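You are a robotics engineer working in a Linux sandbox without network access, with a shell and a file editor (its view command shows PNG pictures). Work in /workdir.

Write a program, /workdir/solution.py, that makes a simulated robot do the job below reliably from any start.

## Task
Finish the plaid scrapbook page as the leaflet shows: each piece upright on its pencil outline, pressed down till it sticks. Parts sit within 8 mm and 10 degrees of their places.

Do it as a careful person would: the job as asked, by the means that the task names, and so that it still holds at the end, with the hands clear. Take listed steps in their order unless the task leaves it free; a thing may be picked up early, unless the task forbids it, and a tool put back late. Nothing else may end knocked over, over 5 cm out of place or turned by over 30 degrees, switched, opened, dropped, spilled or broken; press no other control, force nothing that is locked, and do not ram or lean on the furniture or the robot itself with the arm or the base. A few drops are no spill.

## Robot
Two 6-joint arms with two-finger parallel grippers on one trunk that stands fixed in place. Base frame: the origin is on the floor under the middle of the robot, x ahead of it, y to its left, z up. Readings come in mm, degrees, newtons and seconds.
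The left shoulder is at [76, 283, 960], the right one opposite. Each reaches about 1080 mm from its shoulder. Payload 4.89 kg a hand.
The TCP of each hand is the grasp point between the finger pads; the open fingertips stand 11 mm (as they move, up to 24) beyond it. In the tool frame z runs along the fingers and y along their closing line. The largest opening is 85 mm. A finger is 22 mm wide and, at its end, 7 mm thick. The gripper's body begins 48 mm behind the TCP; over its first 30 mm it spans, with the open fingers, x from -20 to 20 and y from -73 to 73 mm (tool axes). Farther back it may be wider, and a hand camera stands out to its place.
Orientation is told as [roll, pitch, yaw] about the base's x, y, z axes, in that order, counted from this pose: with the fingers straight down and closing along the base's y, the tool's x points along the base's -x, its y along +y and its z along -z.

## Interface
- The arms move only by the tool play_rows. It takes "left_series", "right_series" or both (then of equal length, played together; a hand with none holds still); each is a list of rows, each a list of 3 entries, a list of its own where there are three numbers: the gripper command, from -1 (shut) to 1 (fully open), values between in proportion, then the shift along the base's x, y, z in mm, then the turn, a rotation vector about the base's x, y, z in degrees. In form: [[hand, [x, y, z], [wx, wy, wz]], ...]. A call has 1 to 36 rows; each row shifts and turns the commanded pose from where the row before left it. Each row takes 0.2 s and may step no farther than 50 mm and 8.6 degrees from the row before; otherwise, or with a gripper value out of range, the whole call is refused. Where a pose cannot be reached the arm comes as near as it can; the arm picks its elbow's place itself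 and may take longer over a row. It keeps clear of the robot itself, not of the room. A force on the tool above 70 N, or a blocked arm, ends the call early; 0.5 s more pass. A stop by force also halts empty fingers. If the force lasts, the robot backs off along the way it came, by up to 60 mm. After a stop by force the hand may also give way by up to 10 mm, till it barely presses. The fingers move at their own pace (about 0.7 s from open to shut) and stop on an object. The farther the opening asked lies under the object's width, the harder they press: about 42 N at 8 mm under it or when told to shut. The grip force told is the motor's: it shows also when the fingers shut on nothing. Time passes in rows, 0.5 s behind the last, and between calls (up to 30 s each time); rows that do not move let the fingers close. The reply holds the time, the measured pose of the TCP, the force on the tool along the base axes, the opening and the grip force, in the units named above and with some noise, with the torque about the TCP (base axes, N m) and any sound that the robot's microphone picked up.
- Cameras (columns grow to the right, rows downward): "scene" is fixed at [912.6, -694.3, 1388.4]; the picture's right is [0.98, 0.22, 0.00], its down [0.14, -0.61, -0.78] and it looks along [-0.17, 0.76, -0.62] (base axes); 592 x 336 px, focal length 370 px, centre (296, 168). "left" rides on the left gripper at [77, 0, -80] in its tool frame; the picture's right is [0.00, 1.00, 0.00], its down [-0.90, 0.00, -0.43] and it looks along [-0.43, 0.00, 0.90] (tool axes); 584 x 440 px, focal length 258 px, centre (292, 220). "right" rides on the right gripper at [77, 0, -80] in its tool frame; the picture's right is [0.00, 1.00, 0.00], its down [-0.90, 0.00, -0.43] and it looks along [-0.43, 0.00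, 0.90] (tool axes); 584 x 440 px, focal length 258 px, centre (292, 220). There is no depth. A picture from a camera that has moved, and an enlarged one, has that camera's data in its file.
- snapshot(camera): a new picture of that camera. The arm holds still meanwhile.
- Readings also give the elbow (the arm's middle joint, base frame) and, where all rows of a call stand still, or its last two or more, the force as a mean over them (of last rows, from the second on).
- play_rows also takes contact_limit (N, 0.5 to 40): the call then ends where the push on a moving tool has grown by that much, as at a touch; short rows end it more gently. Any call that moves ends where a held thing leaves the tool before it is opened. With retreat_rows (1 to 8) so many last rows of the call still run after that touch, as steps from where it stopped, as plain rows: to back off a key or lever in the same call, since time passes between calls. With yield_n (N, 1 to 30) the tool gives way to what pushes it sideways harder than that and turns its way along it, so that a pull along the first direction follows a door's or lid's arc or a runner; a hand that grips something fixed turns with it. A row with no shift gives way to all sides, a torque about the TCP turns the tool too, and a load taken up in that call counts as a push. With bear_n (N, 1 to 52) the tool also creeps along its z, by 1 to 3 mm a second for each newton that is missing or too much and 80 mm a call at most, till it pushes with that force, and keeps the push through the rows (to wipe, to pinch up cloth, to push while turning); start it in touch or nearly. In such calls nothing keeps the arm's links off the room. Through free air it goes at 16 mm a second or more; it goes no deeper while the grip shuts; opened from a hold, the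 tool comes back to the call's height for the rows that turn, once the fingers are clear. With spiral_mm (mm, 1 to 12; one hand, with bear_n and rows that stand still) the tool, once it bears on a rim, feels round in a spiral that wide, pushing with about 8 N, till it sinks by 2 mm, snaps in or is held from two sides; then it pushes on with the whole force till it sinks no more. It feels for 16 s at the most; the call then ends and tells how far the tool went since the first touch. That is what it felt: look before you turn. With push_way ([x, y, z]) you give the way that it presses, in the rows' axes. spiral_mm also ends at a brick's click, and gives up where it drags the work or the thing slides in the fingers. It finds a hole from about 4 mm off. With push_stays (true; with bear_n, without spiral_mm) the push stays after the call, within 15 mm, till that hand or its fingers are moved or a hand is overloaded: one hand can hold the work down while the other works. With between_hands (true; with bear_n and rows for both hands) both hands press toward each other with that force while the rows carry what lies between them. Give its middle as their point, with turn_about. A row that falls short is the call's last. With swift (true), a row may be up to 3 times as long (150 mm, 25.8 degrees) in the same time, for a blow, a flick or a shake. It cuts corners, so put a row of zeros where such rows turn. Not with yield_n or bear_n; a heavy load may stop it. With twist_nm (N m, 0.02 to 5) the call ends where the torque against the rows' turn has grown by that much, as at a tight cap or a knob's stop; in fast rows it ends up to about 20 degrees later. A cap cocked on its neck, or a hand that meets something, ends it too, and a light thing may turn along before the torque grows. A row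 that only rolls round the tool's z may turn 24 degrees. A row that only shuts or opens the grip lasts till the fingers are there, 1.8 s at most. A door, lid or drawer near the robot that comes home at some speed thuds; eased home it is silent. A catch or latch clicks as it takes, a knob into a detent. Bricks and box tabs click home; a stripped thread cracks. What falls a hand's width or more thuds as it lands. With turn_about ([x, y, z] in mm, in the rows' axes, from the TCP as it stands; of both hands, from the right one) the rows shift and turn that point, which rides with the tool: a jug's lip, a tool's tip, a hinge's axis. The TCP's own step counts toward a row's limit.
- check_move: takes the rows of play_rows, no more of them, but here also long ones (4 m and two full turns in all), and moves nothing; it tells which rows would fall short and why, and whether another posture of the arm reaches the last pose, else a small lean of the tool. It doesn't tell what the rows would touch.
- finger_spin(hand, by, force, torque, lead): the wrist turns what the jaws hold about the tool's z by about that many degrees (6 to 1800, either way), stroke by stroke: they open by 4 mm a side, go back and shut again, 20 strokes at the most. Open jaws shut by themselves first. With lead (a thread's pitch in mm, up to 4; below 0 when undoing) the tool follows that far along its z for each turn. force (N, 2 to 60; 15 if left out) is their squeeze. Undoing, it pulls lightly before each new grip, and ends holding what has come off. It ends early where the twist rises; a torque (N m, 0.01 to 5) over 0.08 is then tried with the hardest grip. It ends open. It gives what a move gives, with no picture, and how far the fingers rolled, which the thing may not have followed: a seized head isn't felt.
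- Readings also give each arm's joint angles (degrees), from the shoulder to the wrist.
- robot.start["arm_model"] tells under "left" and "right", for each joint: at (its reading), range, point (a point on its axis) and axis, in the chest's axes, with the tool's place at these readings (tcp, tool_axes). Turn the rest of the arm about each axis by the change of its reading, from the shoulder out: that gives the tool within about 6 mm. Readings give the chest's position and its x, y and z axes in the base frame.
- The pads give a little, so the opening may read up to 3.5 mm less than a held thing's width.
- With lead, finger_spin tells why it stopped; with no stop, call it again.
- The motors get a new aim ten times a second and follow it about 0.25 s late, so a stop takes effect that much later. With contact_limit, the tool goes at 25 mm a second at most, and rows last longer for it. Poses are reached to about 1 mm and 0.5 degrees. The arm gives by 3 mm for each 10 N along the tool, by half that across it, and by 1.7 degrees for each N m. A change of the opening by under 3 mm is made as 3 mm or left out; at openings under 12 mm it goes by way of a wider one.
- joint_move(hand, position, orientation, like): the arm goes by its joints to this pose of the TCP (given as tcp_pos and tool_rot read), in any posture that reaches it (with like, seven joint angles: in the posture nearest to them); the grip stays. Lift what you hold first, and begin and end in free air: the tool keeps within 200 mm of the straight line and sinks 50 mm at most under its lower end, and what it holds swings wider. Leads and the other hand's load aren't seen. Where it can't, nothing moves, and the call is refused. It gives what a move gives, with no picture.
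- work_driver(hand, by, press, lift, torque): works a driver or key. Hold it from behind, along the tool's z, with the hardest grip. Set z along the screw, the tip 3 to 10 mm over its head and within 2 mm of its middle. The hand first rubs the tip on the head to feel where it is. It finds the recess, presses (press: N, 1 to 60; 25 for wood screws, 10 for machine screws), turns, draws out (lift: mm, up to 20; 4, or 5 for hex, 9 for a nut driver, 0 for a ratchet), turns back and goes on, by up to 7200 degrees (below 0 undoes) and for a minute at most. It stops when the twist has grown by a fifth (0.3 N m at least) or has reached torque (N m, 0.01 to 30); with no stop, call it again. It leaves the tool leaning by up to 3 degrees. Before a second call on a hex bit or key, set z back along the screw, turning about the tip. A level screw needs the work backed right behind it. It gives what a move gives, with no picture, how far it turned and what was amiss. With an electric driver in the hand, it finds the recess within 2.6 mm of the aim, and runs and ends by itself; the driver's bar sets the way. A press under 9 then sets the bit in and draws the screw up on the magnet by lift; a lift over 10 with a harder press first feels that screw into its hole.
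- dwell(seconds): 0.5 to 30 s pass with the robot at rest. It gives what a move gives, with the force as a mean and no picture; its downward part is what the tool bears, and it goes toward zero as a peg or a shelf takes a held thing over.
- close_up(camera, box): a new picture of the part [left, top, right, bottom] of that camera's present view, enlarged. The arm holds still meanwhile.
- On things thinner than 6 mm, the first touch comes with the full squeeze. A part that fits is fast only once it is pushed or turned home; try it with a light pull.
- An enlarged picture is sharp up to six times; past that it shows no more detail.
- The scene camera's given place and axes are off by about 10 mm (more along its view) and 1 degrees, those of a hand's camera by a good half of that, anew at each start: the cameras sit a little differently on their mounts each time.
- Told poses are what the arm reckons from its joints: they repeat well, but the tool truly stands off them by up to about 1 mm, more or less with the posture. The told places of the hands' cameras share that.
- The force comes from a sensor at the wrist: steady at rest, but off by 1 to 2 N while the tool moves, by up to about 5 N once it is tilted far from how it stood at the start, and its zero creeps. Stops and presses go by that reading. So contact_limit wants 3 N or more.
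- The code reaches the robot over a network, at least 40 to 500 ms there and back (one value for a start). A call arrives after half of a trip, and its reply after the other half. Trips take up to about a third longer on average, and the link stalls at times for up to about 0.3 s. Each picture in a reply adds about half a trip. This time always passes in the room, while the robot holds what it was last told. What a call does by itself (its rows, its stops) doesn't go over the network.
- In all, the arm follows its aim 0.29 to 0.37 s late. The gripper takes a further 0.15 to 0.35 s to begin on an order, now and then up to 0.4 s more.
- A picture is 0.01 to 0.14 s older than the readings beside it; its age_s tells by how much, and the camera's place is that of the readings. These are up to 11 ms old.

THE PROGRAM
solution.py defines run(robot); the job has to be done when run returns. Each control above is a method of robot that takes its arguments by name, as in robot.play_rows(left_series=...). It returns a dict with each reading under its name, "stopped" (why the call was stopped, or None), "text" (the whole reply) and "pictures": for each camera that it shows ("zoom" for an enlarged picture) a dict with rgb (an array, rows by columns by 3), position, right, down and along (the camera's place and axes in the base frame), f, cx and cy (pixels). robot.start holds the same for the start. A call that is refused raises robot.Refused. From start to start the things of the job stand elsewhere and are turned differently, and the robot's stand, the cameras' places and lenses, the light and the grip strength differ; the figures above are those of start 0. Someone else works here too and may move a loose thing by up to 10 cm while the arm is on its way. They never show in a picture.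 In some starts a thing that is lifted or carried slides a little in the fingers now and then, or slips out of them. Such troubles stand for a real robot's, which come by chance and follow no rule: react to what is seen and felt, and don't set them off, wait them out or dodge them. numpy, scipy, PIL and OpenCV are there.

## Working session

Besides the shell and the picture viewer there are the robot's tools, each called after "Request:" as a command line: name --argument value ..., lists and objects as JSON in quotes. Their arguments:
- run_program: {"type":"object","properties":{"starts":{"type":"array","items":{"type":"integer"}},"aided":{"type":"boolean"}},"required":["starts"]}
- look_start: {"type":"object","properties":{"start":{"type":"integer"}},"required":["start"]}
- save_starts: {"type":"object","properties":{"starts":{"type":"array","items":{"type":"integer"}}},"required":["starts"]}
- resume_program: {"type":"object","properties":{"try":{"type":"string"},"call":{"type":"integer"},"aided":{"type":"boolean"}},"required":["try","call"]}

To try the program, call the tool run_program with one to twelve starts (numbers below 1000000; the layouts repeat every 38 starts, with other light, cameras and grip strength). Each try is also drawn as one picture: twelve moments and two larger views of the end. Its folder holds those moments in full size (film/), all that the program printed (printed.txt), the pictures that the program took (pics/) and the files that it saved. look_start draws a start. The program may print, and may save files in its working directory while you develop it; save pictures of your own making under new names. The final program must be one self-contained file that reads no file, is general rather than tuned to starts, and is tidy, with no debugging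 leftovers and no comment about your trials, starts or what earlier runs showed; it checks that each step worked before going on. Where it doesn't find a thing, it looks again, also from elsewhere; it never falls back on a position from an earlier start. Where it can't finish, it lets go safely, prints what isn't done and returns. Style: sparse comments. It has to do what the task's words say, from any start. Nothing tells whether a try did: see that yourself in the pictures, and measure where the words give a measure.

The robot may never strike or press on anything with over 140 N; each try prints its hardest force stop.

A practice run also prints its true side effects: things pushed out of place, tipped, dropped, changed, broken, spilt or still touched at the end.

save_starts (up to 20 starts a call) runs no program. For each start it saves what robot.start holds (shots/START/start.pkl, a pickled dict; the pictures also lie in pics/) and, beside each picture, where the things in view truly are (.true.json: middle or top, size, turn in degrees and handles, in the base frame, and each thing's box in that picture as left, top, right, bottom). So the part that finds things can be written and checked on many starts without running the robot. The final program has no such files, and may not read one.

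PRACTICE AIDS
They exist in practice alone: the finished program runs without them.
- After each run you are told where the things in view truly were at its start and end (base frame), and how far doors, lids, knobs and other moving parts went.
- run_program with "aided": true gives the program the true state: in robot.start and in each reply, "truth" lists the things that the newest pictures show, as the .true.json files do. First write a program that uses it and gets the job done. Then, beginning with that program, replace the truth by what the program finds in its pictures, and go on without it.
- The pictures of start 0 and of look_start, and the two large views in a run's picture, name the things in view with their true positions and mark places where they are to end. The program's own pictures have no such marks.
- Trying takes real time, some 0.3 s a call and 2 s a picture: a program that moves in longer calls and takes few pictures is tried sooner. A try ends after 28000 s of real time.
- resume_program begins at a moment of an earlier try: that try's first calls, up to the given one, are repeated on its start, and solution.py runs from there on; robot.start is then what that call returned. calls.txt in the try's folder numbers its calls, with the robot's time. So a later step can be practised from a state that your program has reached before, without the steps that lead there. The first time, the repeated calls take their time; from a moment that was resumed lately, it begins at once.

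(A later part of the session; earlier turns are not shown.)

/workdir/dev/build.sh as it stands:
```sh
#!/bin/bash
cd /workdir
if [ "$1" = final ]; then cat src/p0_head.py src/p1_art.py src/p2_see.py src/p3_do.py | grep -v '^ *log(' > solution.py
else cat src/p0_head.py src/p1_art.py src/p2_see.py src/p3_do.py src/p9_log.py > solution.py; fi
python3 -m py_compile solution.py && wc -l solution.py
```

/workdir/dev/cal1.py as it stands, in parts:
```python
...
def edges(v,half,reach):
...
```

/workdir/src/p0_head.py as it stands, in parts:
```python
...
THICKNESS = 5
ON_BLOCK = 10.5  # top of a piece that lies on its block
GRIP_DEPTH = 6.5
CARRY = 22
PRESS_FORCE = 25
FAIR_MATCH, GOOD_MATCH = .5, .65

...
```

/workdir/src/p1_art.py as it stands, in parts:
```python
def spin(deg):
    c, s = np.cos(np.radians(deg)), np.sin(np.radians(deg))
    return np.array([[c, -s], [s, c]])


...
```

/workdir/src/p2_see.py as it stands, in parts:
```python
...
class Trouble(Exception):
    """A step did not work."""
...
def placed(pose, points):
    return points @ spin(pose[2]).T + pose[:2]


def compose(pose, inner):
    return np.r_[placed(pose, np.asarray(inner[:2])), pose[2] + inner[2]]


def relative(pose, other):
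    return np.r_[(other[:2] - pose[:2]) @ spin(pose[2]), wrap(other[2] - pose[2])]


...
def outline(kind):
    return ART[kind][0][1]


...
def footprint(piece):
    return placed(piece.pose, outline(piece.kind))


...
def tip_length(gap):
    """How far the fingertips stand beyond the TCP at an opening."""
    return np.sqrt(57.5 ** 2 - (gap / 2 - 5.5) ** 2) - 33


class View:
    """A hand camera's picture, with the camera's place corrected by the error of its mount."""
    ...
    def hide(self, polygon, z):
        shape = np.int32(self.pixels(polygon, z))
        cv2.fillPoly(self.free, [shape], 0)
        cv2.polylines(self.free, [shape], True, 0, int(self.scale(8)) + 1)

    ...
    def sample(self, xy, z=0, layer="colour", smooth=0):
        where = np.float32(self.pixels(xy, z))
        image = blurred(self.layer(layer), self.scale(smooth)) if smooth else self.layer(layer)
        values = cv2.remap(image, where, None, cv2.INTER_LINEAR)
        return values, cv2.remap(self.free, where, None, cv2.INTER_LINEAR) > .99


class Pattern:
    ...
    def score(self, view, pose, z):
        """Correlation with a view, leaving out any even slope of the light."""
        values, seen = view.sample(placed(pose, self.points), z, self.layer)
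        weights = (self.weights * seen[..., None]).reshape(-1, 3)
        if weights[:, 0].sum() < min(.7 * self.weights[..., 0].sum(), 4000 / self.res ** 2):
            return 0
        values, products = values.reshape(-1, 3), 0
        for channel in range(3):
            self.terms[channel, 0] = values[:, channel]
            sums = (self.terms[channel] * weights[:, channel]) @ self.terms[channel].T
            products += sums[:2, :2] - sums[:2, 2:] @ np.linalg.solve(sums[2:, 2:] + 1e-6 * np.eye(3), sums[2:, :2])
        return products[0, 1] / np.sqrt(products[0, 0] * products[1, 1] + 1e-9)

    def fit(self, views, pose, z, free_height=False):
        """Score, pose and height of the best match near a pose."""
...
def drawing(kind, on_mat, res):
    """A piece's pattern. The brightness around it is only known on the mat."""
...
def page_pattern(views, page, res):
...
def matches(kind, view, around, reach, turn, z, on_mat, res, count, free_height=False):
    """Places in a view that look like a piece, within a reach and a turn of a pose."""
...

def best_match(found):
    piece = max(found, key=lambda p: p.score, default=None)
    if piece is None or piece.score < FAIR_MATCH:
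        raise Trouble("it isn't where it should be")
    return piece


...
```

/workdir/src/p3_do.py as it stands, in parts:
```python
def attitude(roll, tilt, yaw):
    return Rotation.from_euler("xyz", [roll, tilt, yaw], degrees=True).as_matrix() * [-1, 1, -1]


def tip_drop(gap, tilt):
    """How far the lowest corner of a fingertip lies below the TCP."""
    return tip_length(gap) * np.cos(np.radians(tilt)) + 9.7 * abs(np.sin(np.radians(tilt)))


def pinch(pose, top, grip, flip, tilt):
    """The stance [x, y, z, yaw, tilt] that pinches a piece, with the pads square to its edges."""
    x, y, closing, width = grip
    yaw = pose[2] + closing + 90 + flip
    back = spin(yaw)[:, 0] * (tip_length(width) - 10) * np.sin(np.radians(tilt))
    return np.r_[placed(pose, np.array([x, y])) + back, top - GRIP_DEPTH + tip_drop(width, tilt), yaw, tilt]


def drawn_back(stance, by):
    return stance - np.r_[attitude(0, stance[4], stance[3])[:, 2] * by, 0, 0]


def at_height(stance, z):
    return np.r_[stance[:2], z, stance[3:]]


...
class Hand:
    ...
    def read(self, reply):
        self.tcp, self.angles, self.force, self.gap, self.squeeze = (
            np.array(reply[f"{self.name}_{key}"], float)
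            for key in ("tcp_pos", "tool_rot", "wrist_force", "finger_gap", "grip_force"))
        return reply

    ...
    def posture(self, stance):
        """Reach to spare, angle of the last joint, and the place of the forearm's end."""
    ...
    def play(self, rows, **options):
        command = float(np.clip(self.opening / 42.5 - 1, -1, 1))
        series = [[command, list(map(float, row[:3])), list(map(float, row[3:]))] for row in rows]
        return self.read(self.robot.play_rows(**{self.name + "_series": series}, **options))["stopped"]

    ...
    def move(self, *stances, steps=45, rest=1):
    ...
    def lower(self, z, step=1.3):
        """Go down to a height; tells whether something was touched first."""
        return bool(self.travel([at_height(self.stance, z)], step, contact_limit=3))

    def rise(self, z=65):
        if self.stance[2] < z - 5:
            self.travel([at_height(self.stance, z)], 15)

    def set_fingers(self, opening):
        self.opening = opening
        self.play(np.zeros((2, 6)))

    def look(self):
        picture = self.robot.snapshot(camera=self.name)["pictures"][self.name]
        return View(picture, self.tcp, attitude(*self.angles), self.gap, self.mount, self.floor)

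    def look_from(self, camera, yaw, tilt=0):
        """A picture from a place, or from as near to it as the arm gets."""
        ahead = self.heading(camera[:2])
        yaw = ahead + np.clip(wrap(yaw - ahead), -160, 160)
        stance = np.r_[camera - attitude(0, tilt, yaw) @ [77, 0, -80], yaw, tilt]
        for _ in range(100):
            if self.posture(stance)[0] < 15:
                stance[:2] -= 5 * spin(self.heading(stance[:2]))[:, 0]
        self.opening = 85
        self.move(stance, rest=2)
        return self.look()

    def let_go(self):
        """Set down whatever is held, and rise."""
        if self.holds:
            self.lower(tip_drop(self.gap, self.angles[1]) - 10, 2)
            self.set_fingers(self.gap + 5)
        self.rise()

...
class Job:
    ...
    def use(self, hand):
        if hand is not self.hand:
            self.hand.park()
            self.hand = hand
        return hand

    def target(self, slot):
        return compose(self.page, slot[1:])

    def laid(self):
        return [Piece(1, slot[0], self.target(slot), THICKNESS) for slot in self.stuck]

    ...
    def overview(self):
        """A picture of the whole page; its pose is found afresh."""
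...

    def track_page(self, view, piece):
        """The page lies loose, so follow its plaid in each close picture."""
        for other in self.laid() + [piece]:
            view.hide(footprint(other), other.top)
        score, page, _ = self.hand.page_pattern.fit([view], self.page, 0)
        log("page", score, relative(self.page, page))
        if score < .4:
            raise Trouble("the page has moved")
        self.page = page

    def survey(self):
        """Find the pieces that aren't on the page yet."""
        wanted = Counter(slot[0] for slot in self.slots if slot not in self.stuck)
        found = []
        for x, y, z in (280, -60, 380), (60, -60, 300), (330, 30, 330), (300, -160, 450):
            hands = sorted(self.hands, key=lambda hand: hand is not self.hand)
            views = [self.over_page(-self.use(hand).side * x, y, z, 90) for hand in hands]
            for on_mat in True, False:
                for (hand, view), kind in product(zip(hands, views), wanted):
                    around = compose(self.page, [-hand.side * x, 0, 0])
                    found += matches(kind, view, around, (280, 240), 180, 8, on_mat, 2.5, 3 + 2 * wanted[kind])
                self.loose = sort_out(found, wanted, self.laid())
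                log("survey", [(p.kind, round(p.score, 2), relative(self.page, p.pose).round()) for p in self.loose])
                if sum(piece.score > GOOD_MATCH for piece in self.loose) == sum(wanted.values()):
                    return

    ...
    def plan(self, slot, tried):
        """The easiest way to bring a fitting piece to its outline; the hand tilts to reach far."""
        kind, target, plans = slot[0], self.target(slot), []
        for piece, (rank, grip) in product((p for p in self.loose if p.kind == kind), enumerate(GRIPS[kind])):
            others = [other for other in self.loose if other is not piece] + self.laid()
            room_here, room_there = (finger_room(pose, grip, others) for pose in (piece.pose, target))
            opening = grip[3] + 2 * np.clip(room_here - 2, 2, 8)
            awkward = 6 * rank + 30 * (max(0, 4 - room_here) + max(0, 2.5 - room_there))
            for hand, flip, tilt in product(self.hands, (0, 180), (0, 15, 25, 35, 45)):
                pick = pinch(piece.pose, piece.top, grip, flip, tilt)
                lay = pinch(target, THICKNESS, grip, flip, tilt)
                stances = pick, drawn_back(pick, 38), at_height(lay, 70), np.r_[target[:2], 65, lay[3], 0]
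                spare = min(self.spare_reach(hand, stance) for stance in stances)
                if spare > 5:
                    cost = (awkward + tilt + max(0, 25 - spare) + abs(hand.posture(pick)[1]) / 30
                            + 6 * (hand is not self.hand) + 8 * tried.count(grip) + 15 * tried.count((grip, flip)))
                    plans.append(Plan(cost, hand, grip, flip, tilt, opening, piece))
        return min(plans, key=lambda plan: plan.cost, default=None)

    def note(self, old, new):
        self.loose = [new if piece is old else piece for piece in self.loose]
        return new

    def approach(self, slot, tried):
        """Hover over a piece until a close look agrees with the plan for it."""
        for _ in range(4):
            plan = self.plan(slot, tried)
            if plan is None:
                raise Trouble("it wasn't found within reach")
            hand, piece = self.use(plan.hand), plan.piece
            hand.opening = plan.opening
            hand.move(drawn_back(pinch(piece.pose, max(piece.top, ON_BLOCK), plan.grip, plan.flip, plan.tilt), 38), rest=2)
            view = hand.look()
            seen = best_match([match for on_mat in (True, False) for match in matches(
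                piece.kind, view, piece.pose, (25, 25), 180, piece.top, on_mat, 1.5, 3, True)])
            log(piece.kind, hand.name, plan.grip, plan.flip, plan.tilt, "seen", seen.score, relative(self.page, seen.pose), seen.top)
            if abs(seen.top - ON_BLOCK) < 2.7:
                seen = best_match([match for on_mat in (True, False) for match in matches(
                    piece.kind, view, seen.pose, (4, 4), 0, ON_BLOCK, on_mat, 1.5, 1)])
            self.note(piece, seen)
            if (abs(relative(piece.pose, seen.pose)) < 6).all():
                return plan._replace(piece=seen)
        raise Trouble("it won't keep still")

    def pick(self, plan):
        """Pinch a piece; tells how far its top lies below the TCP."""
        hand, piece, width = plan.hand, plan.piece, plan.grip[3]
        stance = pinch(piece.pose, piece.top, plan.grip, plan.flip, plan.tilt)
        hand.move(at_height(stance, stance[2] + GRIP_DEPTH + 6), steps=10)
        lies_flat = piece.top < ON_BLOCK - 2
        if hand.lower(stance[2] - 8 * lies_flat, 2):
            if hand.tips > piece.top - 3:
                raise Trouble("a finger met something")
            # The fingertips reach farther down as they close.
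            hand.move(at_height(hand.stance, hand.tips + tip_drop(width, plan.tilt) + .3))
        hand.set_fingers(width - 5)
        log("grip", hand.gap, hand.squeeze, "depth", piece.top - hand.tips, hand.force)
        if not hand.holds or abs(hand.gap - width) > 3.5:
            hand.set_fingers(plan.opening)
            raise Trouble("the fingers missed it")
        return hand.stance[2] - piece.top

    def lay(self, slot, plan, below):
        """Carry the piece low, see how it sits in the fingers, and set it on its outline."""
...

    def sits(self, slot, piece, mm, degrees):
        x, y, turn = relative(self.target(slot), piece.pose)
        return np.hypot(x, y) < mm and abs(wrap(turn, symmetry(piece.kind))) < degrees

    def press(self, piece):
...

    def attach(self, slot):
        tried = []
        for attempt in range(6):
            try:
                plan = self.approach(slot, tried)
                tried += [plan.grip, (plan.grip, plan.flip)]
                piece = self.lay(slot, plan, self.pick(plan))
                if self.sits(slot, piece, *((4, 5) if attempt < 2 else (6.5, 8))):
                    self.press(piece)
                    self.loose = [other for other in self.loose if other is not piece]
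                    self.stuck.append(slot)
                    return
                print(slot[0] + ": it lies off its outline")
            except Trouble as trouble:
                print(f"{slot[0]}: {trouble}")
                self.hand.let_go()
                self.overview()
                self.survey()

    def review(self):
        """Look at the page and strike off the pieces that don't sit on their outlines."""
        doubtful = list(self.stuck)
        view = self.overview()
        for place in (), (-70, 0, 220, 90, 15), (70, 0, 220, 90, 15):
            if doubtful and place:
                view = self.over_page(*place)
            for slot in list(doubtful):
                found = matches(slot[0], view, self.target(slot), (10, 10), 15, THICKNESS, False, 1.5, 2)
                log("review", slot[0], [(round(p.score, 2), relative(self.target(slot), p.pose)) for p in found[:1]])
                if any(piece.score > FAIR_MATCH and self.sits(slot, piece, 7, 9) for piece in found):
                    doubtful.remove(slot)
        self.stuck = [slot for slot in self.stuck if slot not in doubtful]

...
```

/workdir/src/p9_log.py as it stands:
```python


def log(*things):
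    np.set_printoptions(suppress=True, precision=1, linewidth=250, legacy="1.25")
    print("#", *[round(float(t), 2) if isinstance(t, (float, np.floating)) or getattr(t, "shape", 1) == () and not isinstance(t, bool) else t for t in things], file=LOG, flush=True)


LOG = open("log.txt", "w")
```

View /workdir/pics/z.png

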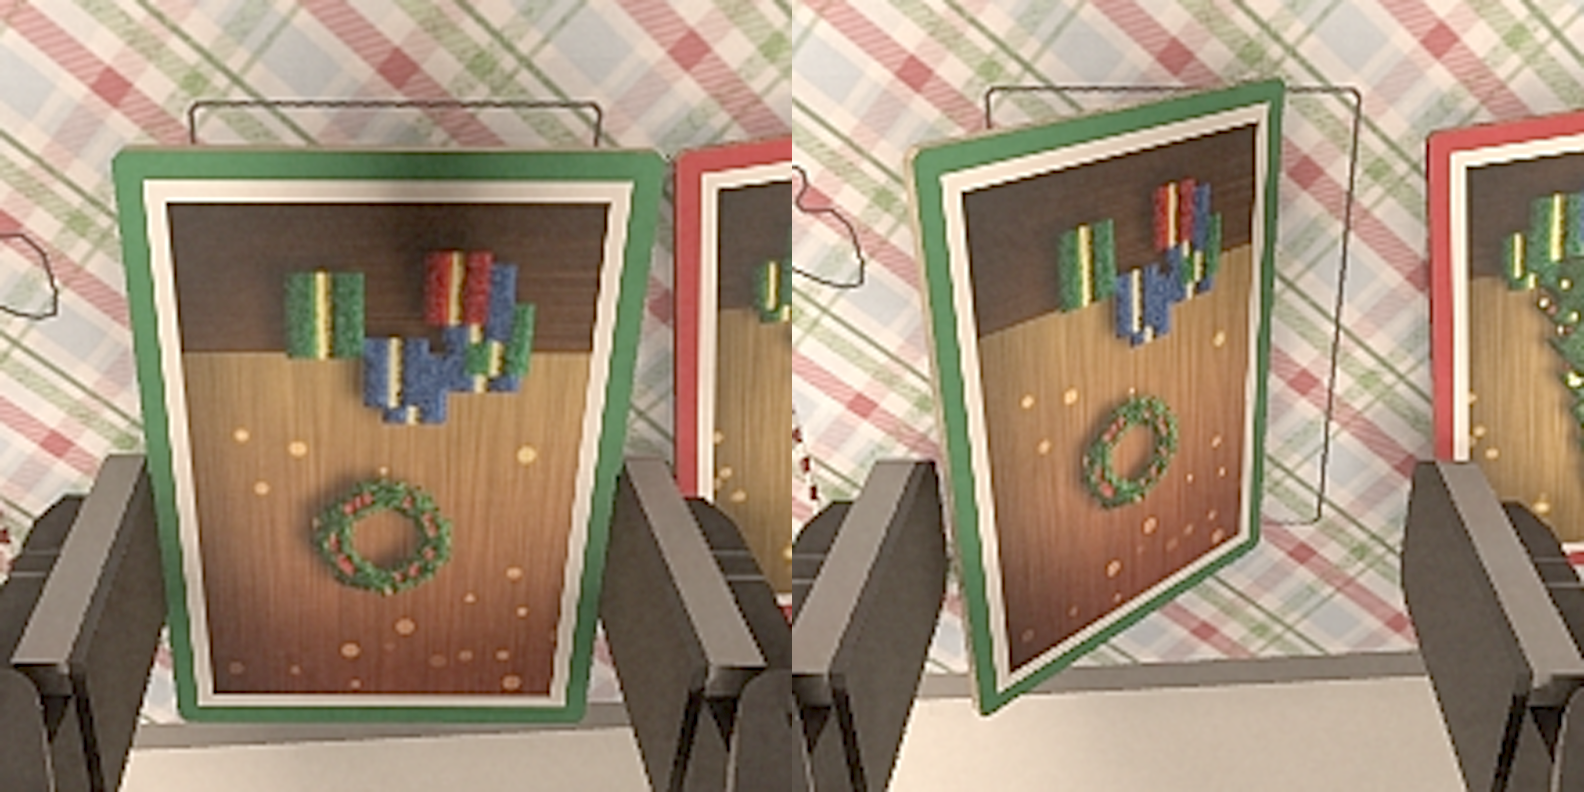

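```bash
cd /workdir && cp solution.py dev/sol_v1.py && cat > solution.py <<'E'
import numpy as np
def run(robot):
    s=robot.start
    print(s["text"][:900])
    def go(mm,rows):
        r=robot.play_rows(left_series=[[mm/42.5-1,[0,0,z],[0,0,0]] for z in rows])
        print(mm,rows,r["time_s"],r["left_finger_gap"],r["left_grip_force"],r["left_tcp_pos"],r["left_wrist_force"],r["stopped"])
    g=s["left_finger_gap"]
    robot.snapshot(camera="left")
    go(g+4,[0,0]); robot.snapshot(camera="left")
    go(g+4,[0,0]);
    go(g+4,[4,0]); robot.snapshot(camera="left")
    go(g+4,[4,0]); robot.snapshot(camera="left")
    go(g+8,[0,0]); robot.snapshot(camera="left")
    go(g+8,[10,10,0]); robot.snapshot(camera="left")
    for mm in (70,60,50,40,30,34,38,42,46): go(mm,[0,0])
E
sed -n 88,100p runs/017_start1/calls.txt
```

```text
88 211.7 s snapshot
89 239.3 s play_rows
90 239.6 s snapshot
91 242.2 s play_rows
92 245.2 s play_rows
93 246.5 s play_rows
94 248.8 s play_rows
95 251.9 s play_rows
96 252.2 s snapshot
97 255.7 s play_rows
98 257.3 s play_rows
99 258.8 s play_rows
100 264.8 s play_rows
```

Request:
resume_program --try "017_start1" --call 77

```text
start 1: the program ran to its end; ended at 221 s after 21 calls; force stops 0; side effects: none; picture: runs/018_start1/film.png
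truly, at the start (base frame, mm): chipboard bauble middle [566.0, 290.0, 755.0], turned -45.0 degrees; striped ornament middle [492.0, 216.0, 755.0], turned -45.0 degrees; chipboard bell middle [417.0, 141.0, 755.0], turned -45.0 degrees; chipboard bow middle [611.0, 237.0, 755.0], turned -45.0 degrees; chipboard bow middle [541.0, 166.0, 755.0], turned -45.0 degrees; chipboard bow middle [470.0, 95.0, 755.0], turned -45.0 degrees; matted snapshot middle [474.0, 339.0, 755.0], turned -45.0 degrees; matted snapshot middle [371.0, 237.0, 755.0], turned -45.0 degrees; title banner middle [972.0, -110.0, 755.0], turned -45.0 degrees; letter j tile middle [933.0, -198.0, 755.0], turned -45.0 degrees; letter u tile middle [841.0, -106.0, 755.0], turned -45.0 degrees; letter l tile middle [979.0, -244.0, 755.0], turned -45.0 degrees; letter y tile middle [887.0, -152.0, 755.0], turned -45.0 degrees; date tag middle [788.0, -202.0, 755.0], turned -45.0 degrees; snowflake disc middle [856.0, -269.0, 755.0], turned -45.0 degrees; snowflake disc middle [904.0, -317.0, 755.0], turned -45.0 degrees
truly, at the end (base frame, mm): chipboard bauble middle [565.0, 290.0, 755.0], turned -45.0 degrees; striped ornament middle [491.0, 216.0, 755.0], turned -45.0 degrees; chipboard bell middle [417.0, 142.0, 755.0], turned -45.0 degrees; chipboard bow middle [611.0, 237.0, 755.0], turned -45.0 degrees; chipboard bow middle [540.0, 166.0, 755.0], turned -45.0 degrees; chipboard bow middle [470.0, 95.0, 755.0], turned -45.0 degrees; matted snapshot middle [665.0, 167.0, 750.0], turned -40.0 degrees; matted snapshot middle [710.0, 111.0, 750.0], turned -49.0 degrees; title banner middle [972.0, -109.0, 755.0], turned -45.0 degrees; letter j tile middle [933.0, -198.0, 755.0], turned -45.0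 degrees; letter u tile middle [841.0, -106.0, 755.0], turned -45.0 degrees; letter l tile middle [979.0, -244.0, 755.0], turned -45.0 degrees; letter y tile middle [887.0, -152.0, 755.0], turned -45.0 degrees; date tag middle [788.0, -201.0, 755.0], turned -45.0 degrees; snowflake disc middle [855.0, -269.0, 755.0], turned -45.0 degrees; snowflake disc middle [903.0, -317.0, 755.0], turned -45.0 degrees
time_s: 195.4
left_tcp_pos: [716.0, 118.6, 767.5]
left_tool_rot: [0.1, -0.2, 41.1]
left_wrist_force: [0.6, 0.1, 0.3]
left_moment: [-0.01, 0.07, 0.0]
left_finger_gap: 56.8
left_grip_force: 22.4
left_joint angles: [14.0, 45.8, 0.0, 83.2, 129.0, 90.2, 55.1]
left_elbow: [353.9, 338.9, 1256.1]
right_tcp_pos: [400.5, -329.2, 1100.0]
right_tool_rot: [-0.3, 0.1, 0.2]
right_wrist_force: [-0.3, 0.0, 0.1]
right_moment: [0.01, -0.05, 0.0]
right_finger_gap: 85.1
right_grip_force: 0.1
right_joint angles: [-7.2, -22.9, 0.0, 114.2, 91.3, 90.3, -7.4]
right_elbow: [-102.9, -392.0, 1352.0]
left joints allow a turn about the tool's z of: [230.0, -120.0]
chest position: [-0.1, 0.1, 959.9]
chest axes: [[1.0, 0.0, 0.0], [0.0, 1.0, 0.0], [0.0, 0.0, 1.0]]
stopped in row 8 (left hand): the force on the tool changed by as much as was asked; the commanded pose now lies on the row's line, as far along as the tool go
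60.8 [0, 0] 197.4 61.2 0.0 [716.0, 118.6, 767.5] [0.4, 0.0, 0.0] None
60.8 [0, 0] 198.9 61.2 0.0 [716.0, 118.6, 767.5] [0.3, 0.1, 0.2] None
60.8 [4, 0] 200.2 61.2 0.1 [715.9, 118.6, 771.7] [0.1, 0.0, -0.3] None
60.8 [4, 0] 201.7 61.2 0.1 [715.6, 118.8, 775.5] [-0.2, 0.1, -0.7] None
64.8 [0, 0] 203.9 65.1 0.0 [715.6, 118.8, 775.4] [0.0, 0.0, -0.6] None
64.8 [10, 10, 0] 205.7 65.1 0.0 [715.5, 118.8, 795.5] [0.1, 0.2, -0.7] None
70 [0, 0] 207.7 69.9 0.0 [715.5, 118.8, 795.5] [0.2, 0.2, -0.8] None
60 [0, 0] 209.4 60.0 0.0 [715.5, 118.8, 795.5] [0.2, 0.2, -0.7] None
50 [0, 0] 211.1 49.9 0.0 [715.5, 118.8, 795.5] [0.3, 0.3, -0.8] None
40 [0, 0] 212.8 40.0 0.1 [715.5, 118.8, 795.5] [0.2, 0.2, -0.7] None
30 [0, 0] 214.4 29.9 0.1 [715.5, 118.8, 795.5] [0.3, 0.1, -0.8] None
34 [0, 0] 216.1 34.0 0.0 [715.5, 118.8, 795.5] [0.0, 0.1, -0.8] None
38 [0, 0] 217.6 38.0 0.0 [715.5, 118.8, 795.5] [0.0, 0.1, -0.7] None
42 [0, 0] 219.3 42.1 0.0 [715.5, 118.8, 795.5] [0.2, 0.3, -0.5] None
46 [0, 0] 221.0 46.0 0.2 [715.5, 118.8, 795.5] [0.0, 0.1, -0.6] None
```

```bash
cd /workdir && ls runs/018_start1/pics/*.png; python3 - <<'E'
import cv2, numpy as np, glob
fs=sorted(glob.glob('runs/018_start1/pics/*_left.png'))[-6:]
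a=[cv2.resize(cv2.imread(f)[130:350,190:410],None,fx=2.6,fy=2.6,interpolation=cv2.INTER_CUBIC) for f in fs]
a=[np.uint8(255*(x/255)**.6) for x in a]
cv2.imwrite('pics/z.png',np.vstack([np.hstack(a[:3]),np.hstack(a[3:])]))
E
```

```text
runs/018_start1/pics/099_left.png
runs/018_start1/pics/101_left.png
runs/018_start1/pics/104_left.png
runs/018_start1/pics/107_left.png
runs/018_start1/pics/109_left.png
runs/018_start1/pics/111_left.png
```

View /workdir/pics/z.png

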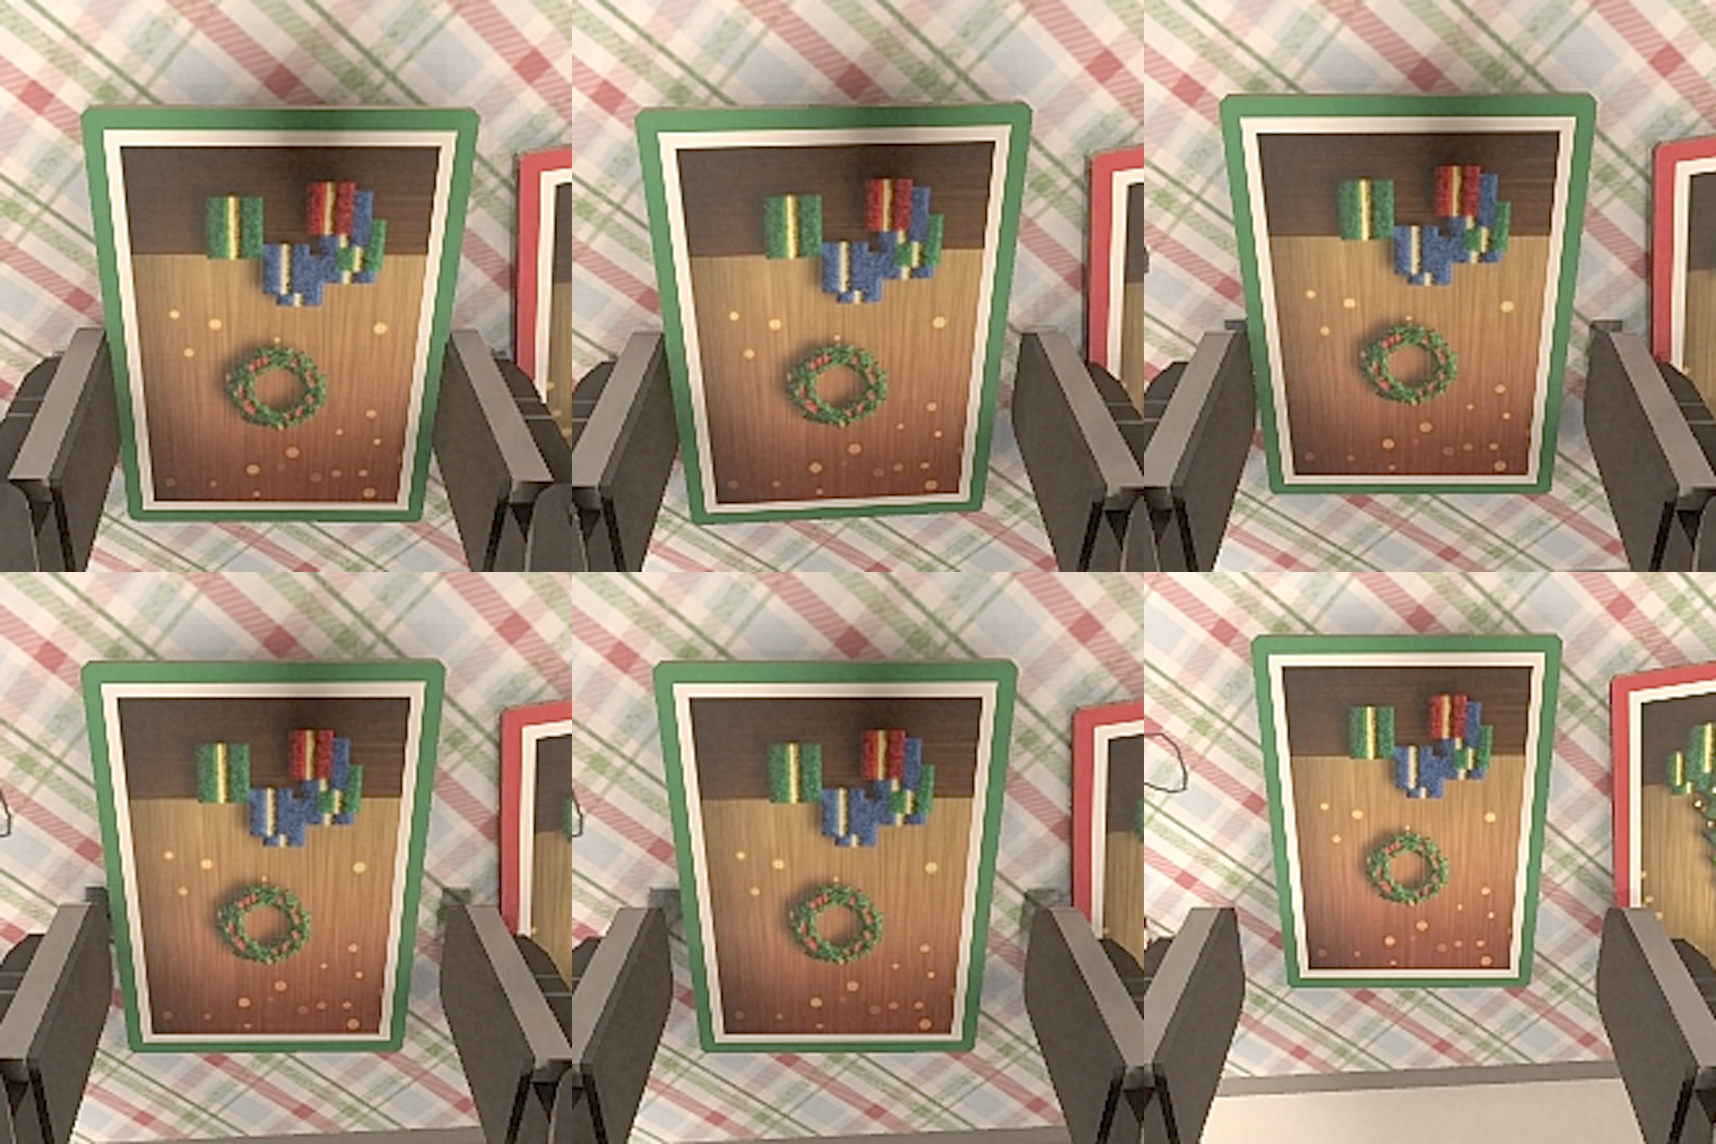

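```bash
cd /workdir && dev/build.sh && cat > dev/ld.py <<'E'
import sys, json, glob, cv2, numpy as np
sys.path.insert(0,'/workdir/dev')
src=''.join(open(f'/workdir/src/{n}.py').read() for n in ('p0_head','p1_art','p2_see','p3_do'))
exec(compile(src,'sol','exec'))
np.set_printoptions(suppress=True,precision=2,linewidth=200,legacy="1.25")
def load(d,n,gap,floor=747.5,mount=np.zeros(6)):
    f=sorted(glob.glob(f'/workdir/runs/{d}/pics/{int(n):03d}_*.png'))[0]
    p={k:np.array(v) if isinstance(v,list) else v for k,v in json.load(open(f[:-4]+'.json')).items()}
    p['rgb']=cv2.imread(f)[...,::-1].copy()
    cam=np.array([[0,1,0],[-.9027,0,-.4303],[-.4303,0,.9027]]).T
    tool=np.array([p['right'],p['down'],p['along']]).T@cam.T
    tcp=p['position']-tool@[77,0,-80]
    v=View(p,tcp,tool,gap,mount,floor); v.tcp=tcp-[0,0,floor]; v.tool=tool
    return v
def page_of(bx,by): return np.r_[np.array([bx,by])-spin(-45)@[300,110],-45]
E
cat > dev/t5.py <<'E'
from ld import *
pg=page_of(972,-110); t=compose(pg,(-43,80,-4))
for n in (95,118,159,179):
    v=load('017_start1',n,57)
    z=v.tcp[2]-tip_length(57)+4
    print(n,v.tcp,z,[(round(p.score,2),relative(t,p.pose),round(p.top,1)) for p in matches('wreath snapshot',v,t,(15,15),30,z,False,1.5,2)])
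    pat=drawing('wreath snapshot',False,1)
    vals,seen=v.sample(placed(t,pat.points),z); print((pat.weights[...,0]*seen).sum(),pat.weights[...,0].sum())
E
cd dev && python3 t5.py
```

```text
903 solution.py
95 [717.53 117.9   41.38] 25.67737439800795 [(0.8, array([-1.07,  2.09, -0.05]), 25.7), (0.28, array([-25.98,   2.15,  -0.04]), 25.7)]
5195.0 5477.0
118 [715.99 118.9   41.39] 25.694840718007875 [(0.58, array([ 1.5 ,  2.94, -0.46]), 25.7)]
3927.0 5477.0
159 [714.53 117.01  40.87] 25.168641238007815 [(0.58, array([ 1.98, -0.11, -0.16]), 25.2), (0.22, array([ 2.09, 25.63,  0.45]), 25.2)]
4066.0 5477.0
179 [714.2  116.41  41.79] 26.093038968007825 [(0.83, array([-1.91, -4.39, -0.06]), 26.1), (0.33, array([-1.96, 18.89, -0.08]), 26.1)]
5075.0 5477.0
```

```bash
cd /workdir && python3 - <<'E'
p='src/p0_head.py'; s=open(p).read()
s=s.replace('''ON_BLOCK = 10.5  # top of a piece that lies on its block
GRIP_DEPTH = 6.5
CARRY = 22
''','''ON_BLOCK = 10.5  # top of a piece that lies on its block
GRIP_DEPTH = 4  # keeps the fingers off the sticky underside
CARRY, HOVER = 22, 9
''').replace("FAIR_MATCH, GOOD_MATCH = .5, .65","WEAK_MATCH, FAIR_MATCH, GOOD_MATCH = .4, .5, .65")
open(p,'w').write(s)

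p='src/p2_see.py'; s=open(p).read()
s=s.replace("min(.7 * self.weights[..., 0].sum(), 4000 / self.res ** 2)","min(.65 * self.weights[..., 0].sum(), 2800 / self.res ** 2)")
s=s.replace('''def best_match(found):
    piece = max(found, key=lambda p: p.score, default=None)
    if piece is None or piece.score < FAIR_MATCH:''','''def best_match(found, least=FAIR_MATCH):
    piece = max(found, key=lambda p: p.score, default=None)
    if piece is None or piece.score < least:''')
open(p,'w').write(s)

p='src/p3_do.py'; s=open(p).read()
s=s.replace('''        self.opening = 85
        self.move(stance, rest=2)''','''        if not self.holds:
            self.opening = 85
        self.move(stance, rest=2)''')
a=s.index("    def track_page("); b=s.index("    def survey(")
s=s[:a]+'''    def track_page(self, view, piece):
        """The page lies loose, so follow its plaid in each close picture; tells whether that worked."""
        for other in self.laid() + [piece]:
            view.hide(footprint(other), other.top)
        score, page, _ = self.hand.page_pattern.fit([view], self.page, 0)
        log("page", score, relative(self.page, page))
        if score > GOOD_MATCH:
            self.page = page
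        return score > GOOD_MATCH

'''+s[b:]
s=s.replace('''                    cost = (awkward + tilt + max(0, 25 - spare) + abs(hand.posture(pick)[1]) / 30
                            + 6 * (hand is not self.hand) + 8 * tried.count(grip) + 15 * tried.count((grip, flip)))
''','''                    cost = (awkward + tilt + max(0, 25 - spare) + abs(hand.posture(pick)[1]) / 30
                            + max(0, -hand.side * pick[1]) / 12 + 6 * (hand is not self.hand)
                            + 8 * tried.count(grip) + 15 * tried.count((hand, flip)))
''')
a=s.index("    def approach("); b=s.index("    def sits(")
s=s[:a]+'''    def approach(self, slot, tried):
        """Hover over a piece until a close look agrees with the plan for it."""
        for _ in range(4):
            plan = self.plan(slot, tried)
            if plan is None:
                raise Trouble("it wasn't found within reach")
            hand, piece = self.use(plan.hand), plan.piece
            hand.rise(45)
            hand.opening = plan.opening
            try:
                hand.move(drawn_back(pinch(piece.pose, ON_BLOCK, plan.grip, plan.flip, plan.tilt), 40), rest=2)
            except Trouble:
                tried.append((hand, plan.flip))
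                continue
            view = hand.look()
            seen = best_match([match for on_mat in (True, False) for match in matches(
                piece.kind, view, piece.pose, (25, 25), 180, piece.top, on_mat, 1.5, 3, True)])
            log(piece.kind, hand.name, plan.grip, plan.flip, plan.tilt, "seen", seen.score, relative(self.page, seen.pose), seen.top)
            top = ON_BLOCK if seen.top > ON_BLOCK - 2 else THICKNESS
            seen = self.note(piece, best_match([match for on_mat in (True, False) for match in matches(
                piece.kind, view, seen.pose, (4, 4), 0, top, on_mat, 1.5, 1)]))
            if (abs(relative(piece.pose, seen.pose)) < 6).all():
                return plan._replace(piece=seen)
        raise Trouble("the hand didn't get over it")

    def pick(self, plan):
        """Feel for the ground beside a piece, and pinch its edges."""
        hand, piece, width = plan.hand, plan.piece, plan.grip[3]
        stance = pinch(piece.pose, piece.top, plan.grip, plan.flip, plan.tilt)
        drop = tip_drop(plan.opening, plan.tilt)
        hand.move(at_height(stance, drop + piece.top + 3), steps=10)
        touched = hand.lower(drop - 4, 2)
        log("ground", touched, hand.tips)
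        if not touched or hand.tips > 2.5:
            raise Trouble("the fingers didn't reach the ground beside it")
        hand.move(at_height(stance, stance[2] + hand.tips), steps=6)
        hand.set_fingers(width - 5)
        log("grip", hand.gap, hand.squeeze, "depth", piece.top - hand.tips, hand.force)
        if not hand.holds or abs(hand.gap - width) > 3.5:
            hand.set_fingers(plan.opening)
            raise Trouble("the fingers missed it")

    def line_up(self, slot, plan):
        """Carry the piece until a look shows it just over its outline."""
        hand, drop = plan.hand, tip_drop(plan.grip[3], plan.tilt)
        in_hand = relative(plan.piece.pose, hand.stance[[0, 1, 3]])
        level = drop + CARRY

        def aim(z):
            x, y, yaw = compose(self.target(slot), in_hand)
            return np.array([x, y, z, yaw, plan.tilt])

        for _ in range(4):
            hand.move(at_height(hand.stance, max(level, hand.stance[2])), aim(level), aim(drop + HOVER),
                      steps=(5, 30, 7), rest=2)
            view = hand.look()
            held = best_match(matches(slot[0], view, self.target(slot), (15, 15), 30, hand.tips + GRIP_DEPTH,
                                      False, 1.5, 2), WEAK_MATCH)
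            in_hand = relative(held.pose, hand.stance[[0, 1, 3]])
            if not self.track_page(view, held):
                hand.rise()
                self.overview()
            elif self.sits(slot, held, 6, 6):
                log("held", held.score, relative(self.target(slot), held.pose))
                return hand.move(aim(drop + HOVER - 2))
            log("again", held.score, relative(self.target(slot), held.pose))
        raise Trouble("it couldn't be lined up")

    def lay(self, slot, plan):
        """Take a piece to its outline and tack it there; tells how it lies then."""
        hand = plan.hand
        self.pick(plan)
        source = hand.stance
        try:
            self.line_up(slot, plan)
        except Trouble:
            if hand.holds:
                hand.move(at_height(hand.stance, source[2] + CARRY), at_height(source, source[2] + CARRY), source,
                          steps=(10, 30, 5))
                hand.set_fingers(plan.opening)
            raise
        touched = hand.lower(hand.stance[2] - HOVER - 1, 1.5)
        log("down", touched, hand.tips, hand.force)
        hand.set_fingers(hand.gap + 4)
        hand.move(*(at_height(hand.stance, hand.stance[2] + up) for up in (6, 35)), steps=(3, 15), rest=2)
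        view = hand.look()
        lying = best_match(matches(slot[0], view, self.target(slot), (15, 15), 30, THICKNESS, False, 1.5, 2, True))
        if not self.track_page(view, lying):
            raise Trouble("the page has moved")
        log("lying", lying.score, relative(self.target(slot), lying.pose), lying.top)
        return self.note(plan.piece, lying)

'''+s[b:]
a=s.index("    def attach("); b=s.index("    def review(")
s=s[:a]+'''    def attach(self, slot):
        tried = []
        for _ in range(6):
            try:
                plan = self.approach(slot, tried)
                piece = plan.piece
                if not self.sits(slot, piece, 5, 6):
                    tried += [plan.grip, (plan.hand, plan.flip)]
                    piece = self.lay(slot, plan)
                if self.sits(slot, piece, 6.5, 8):
                    self.press(piece)
                    self.loose = [other for other in self.loose if other is not piece]
                    self.stuck.append(slot)
                    return
                print(slot[0] + ": it lies off its outline")
            except Trouble as trouble:
                print(f"{slot[0]}: {trouble}")
                log("TROUBLE", slot[0], trouble)
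                self.hand.let_go()
                self.overview()
                self.survey()

'''+s[b:]
s=s.replace('''log("survey", [(p.kind, round(p.score, 2), relative(self.page, p.pose).round()) for p in self.loose])''','''log("survey", "; ".join(f"{p.kind} {p.score:.2f} {relative(self.page, p.pose).round().astype(int)}" for p in self.loose))''')
s=s.replace('''        return self.read(self.robot.play_rows(**{self.name + "_series": series}, **options))["stopped"]''','''        stopped = self.read(self.robot.play_rows(**{self.name + "_series": series}, **options))["stopped"]
        log("STOP", stopped) if stopped and "as much as was asked" not in stopped else 0
        return stopped''')
s=s.replace('''        return View(picture, self.tcp, attitude(*self.angles), self.gap, self.mount, self.floor)''','''        log("look", keep(self, picture))
        return View(picture, self.tcp, attitude(*self.angles), self.gap, self.mount, self.floor)''')
open(p,'w').write(s)

open('src/p9_log.py','w').write('''

def log(*things):
    np.set_printoptions(suppress=True, precision=1, linewidth=250, legacy="1.25")
    print("#", *[round(float(t), 2) if isinstance(t, (float, np.floating)) or getattr(t, "shape", 1) == () and not isinstance(t, bool) else t for t in things], file=LOG, flush=True)


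def keep(hand, picture):
    import json
    KEPT.append(1)
    print(json.dumps(dict(n=len(KEPT), hand=hand.name, tcp=hand.tcp.tolist(), angles=hand.angles.tolist(), gap=float(hand.gap), mount=hand.mount.tolist(), floor=float(hand.floor))), file=LOOKS, flush=True)
    return len(KEPT)


LOG, LOOKS, KEPT = open("log.txt", "w"), open("looks.txt", "w"), []
''')
E
dev/build.sh
```

```text
949 solution.py
```

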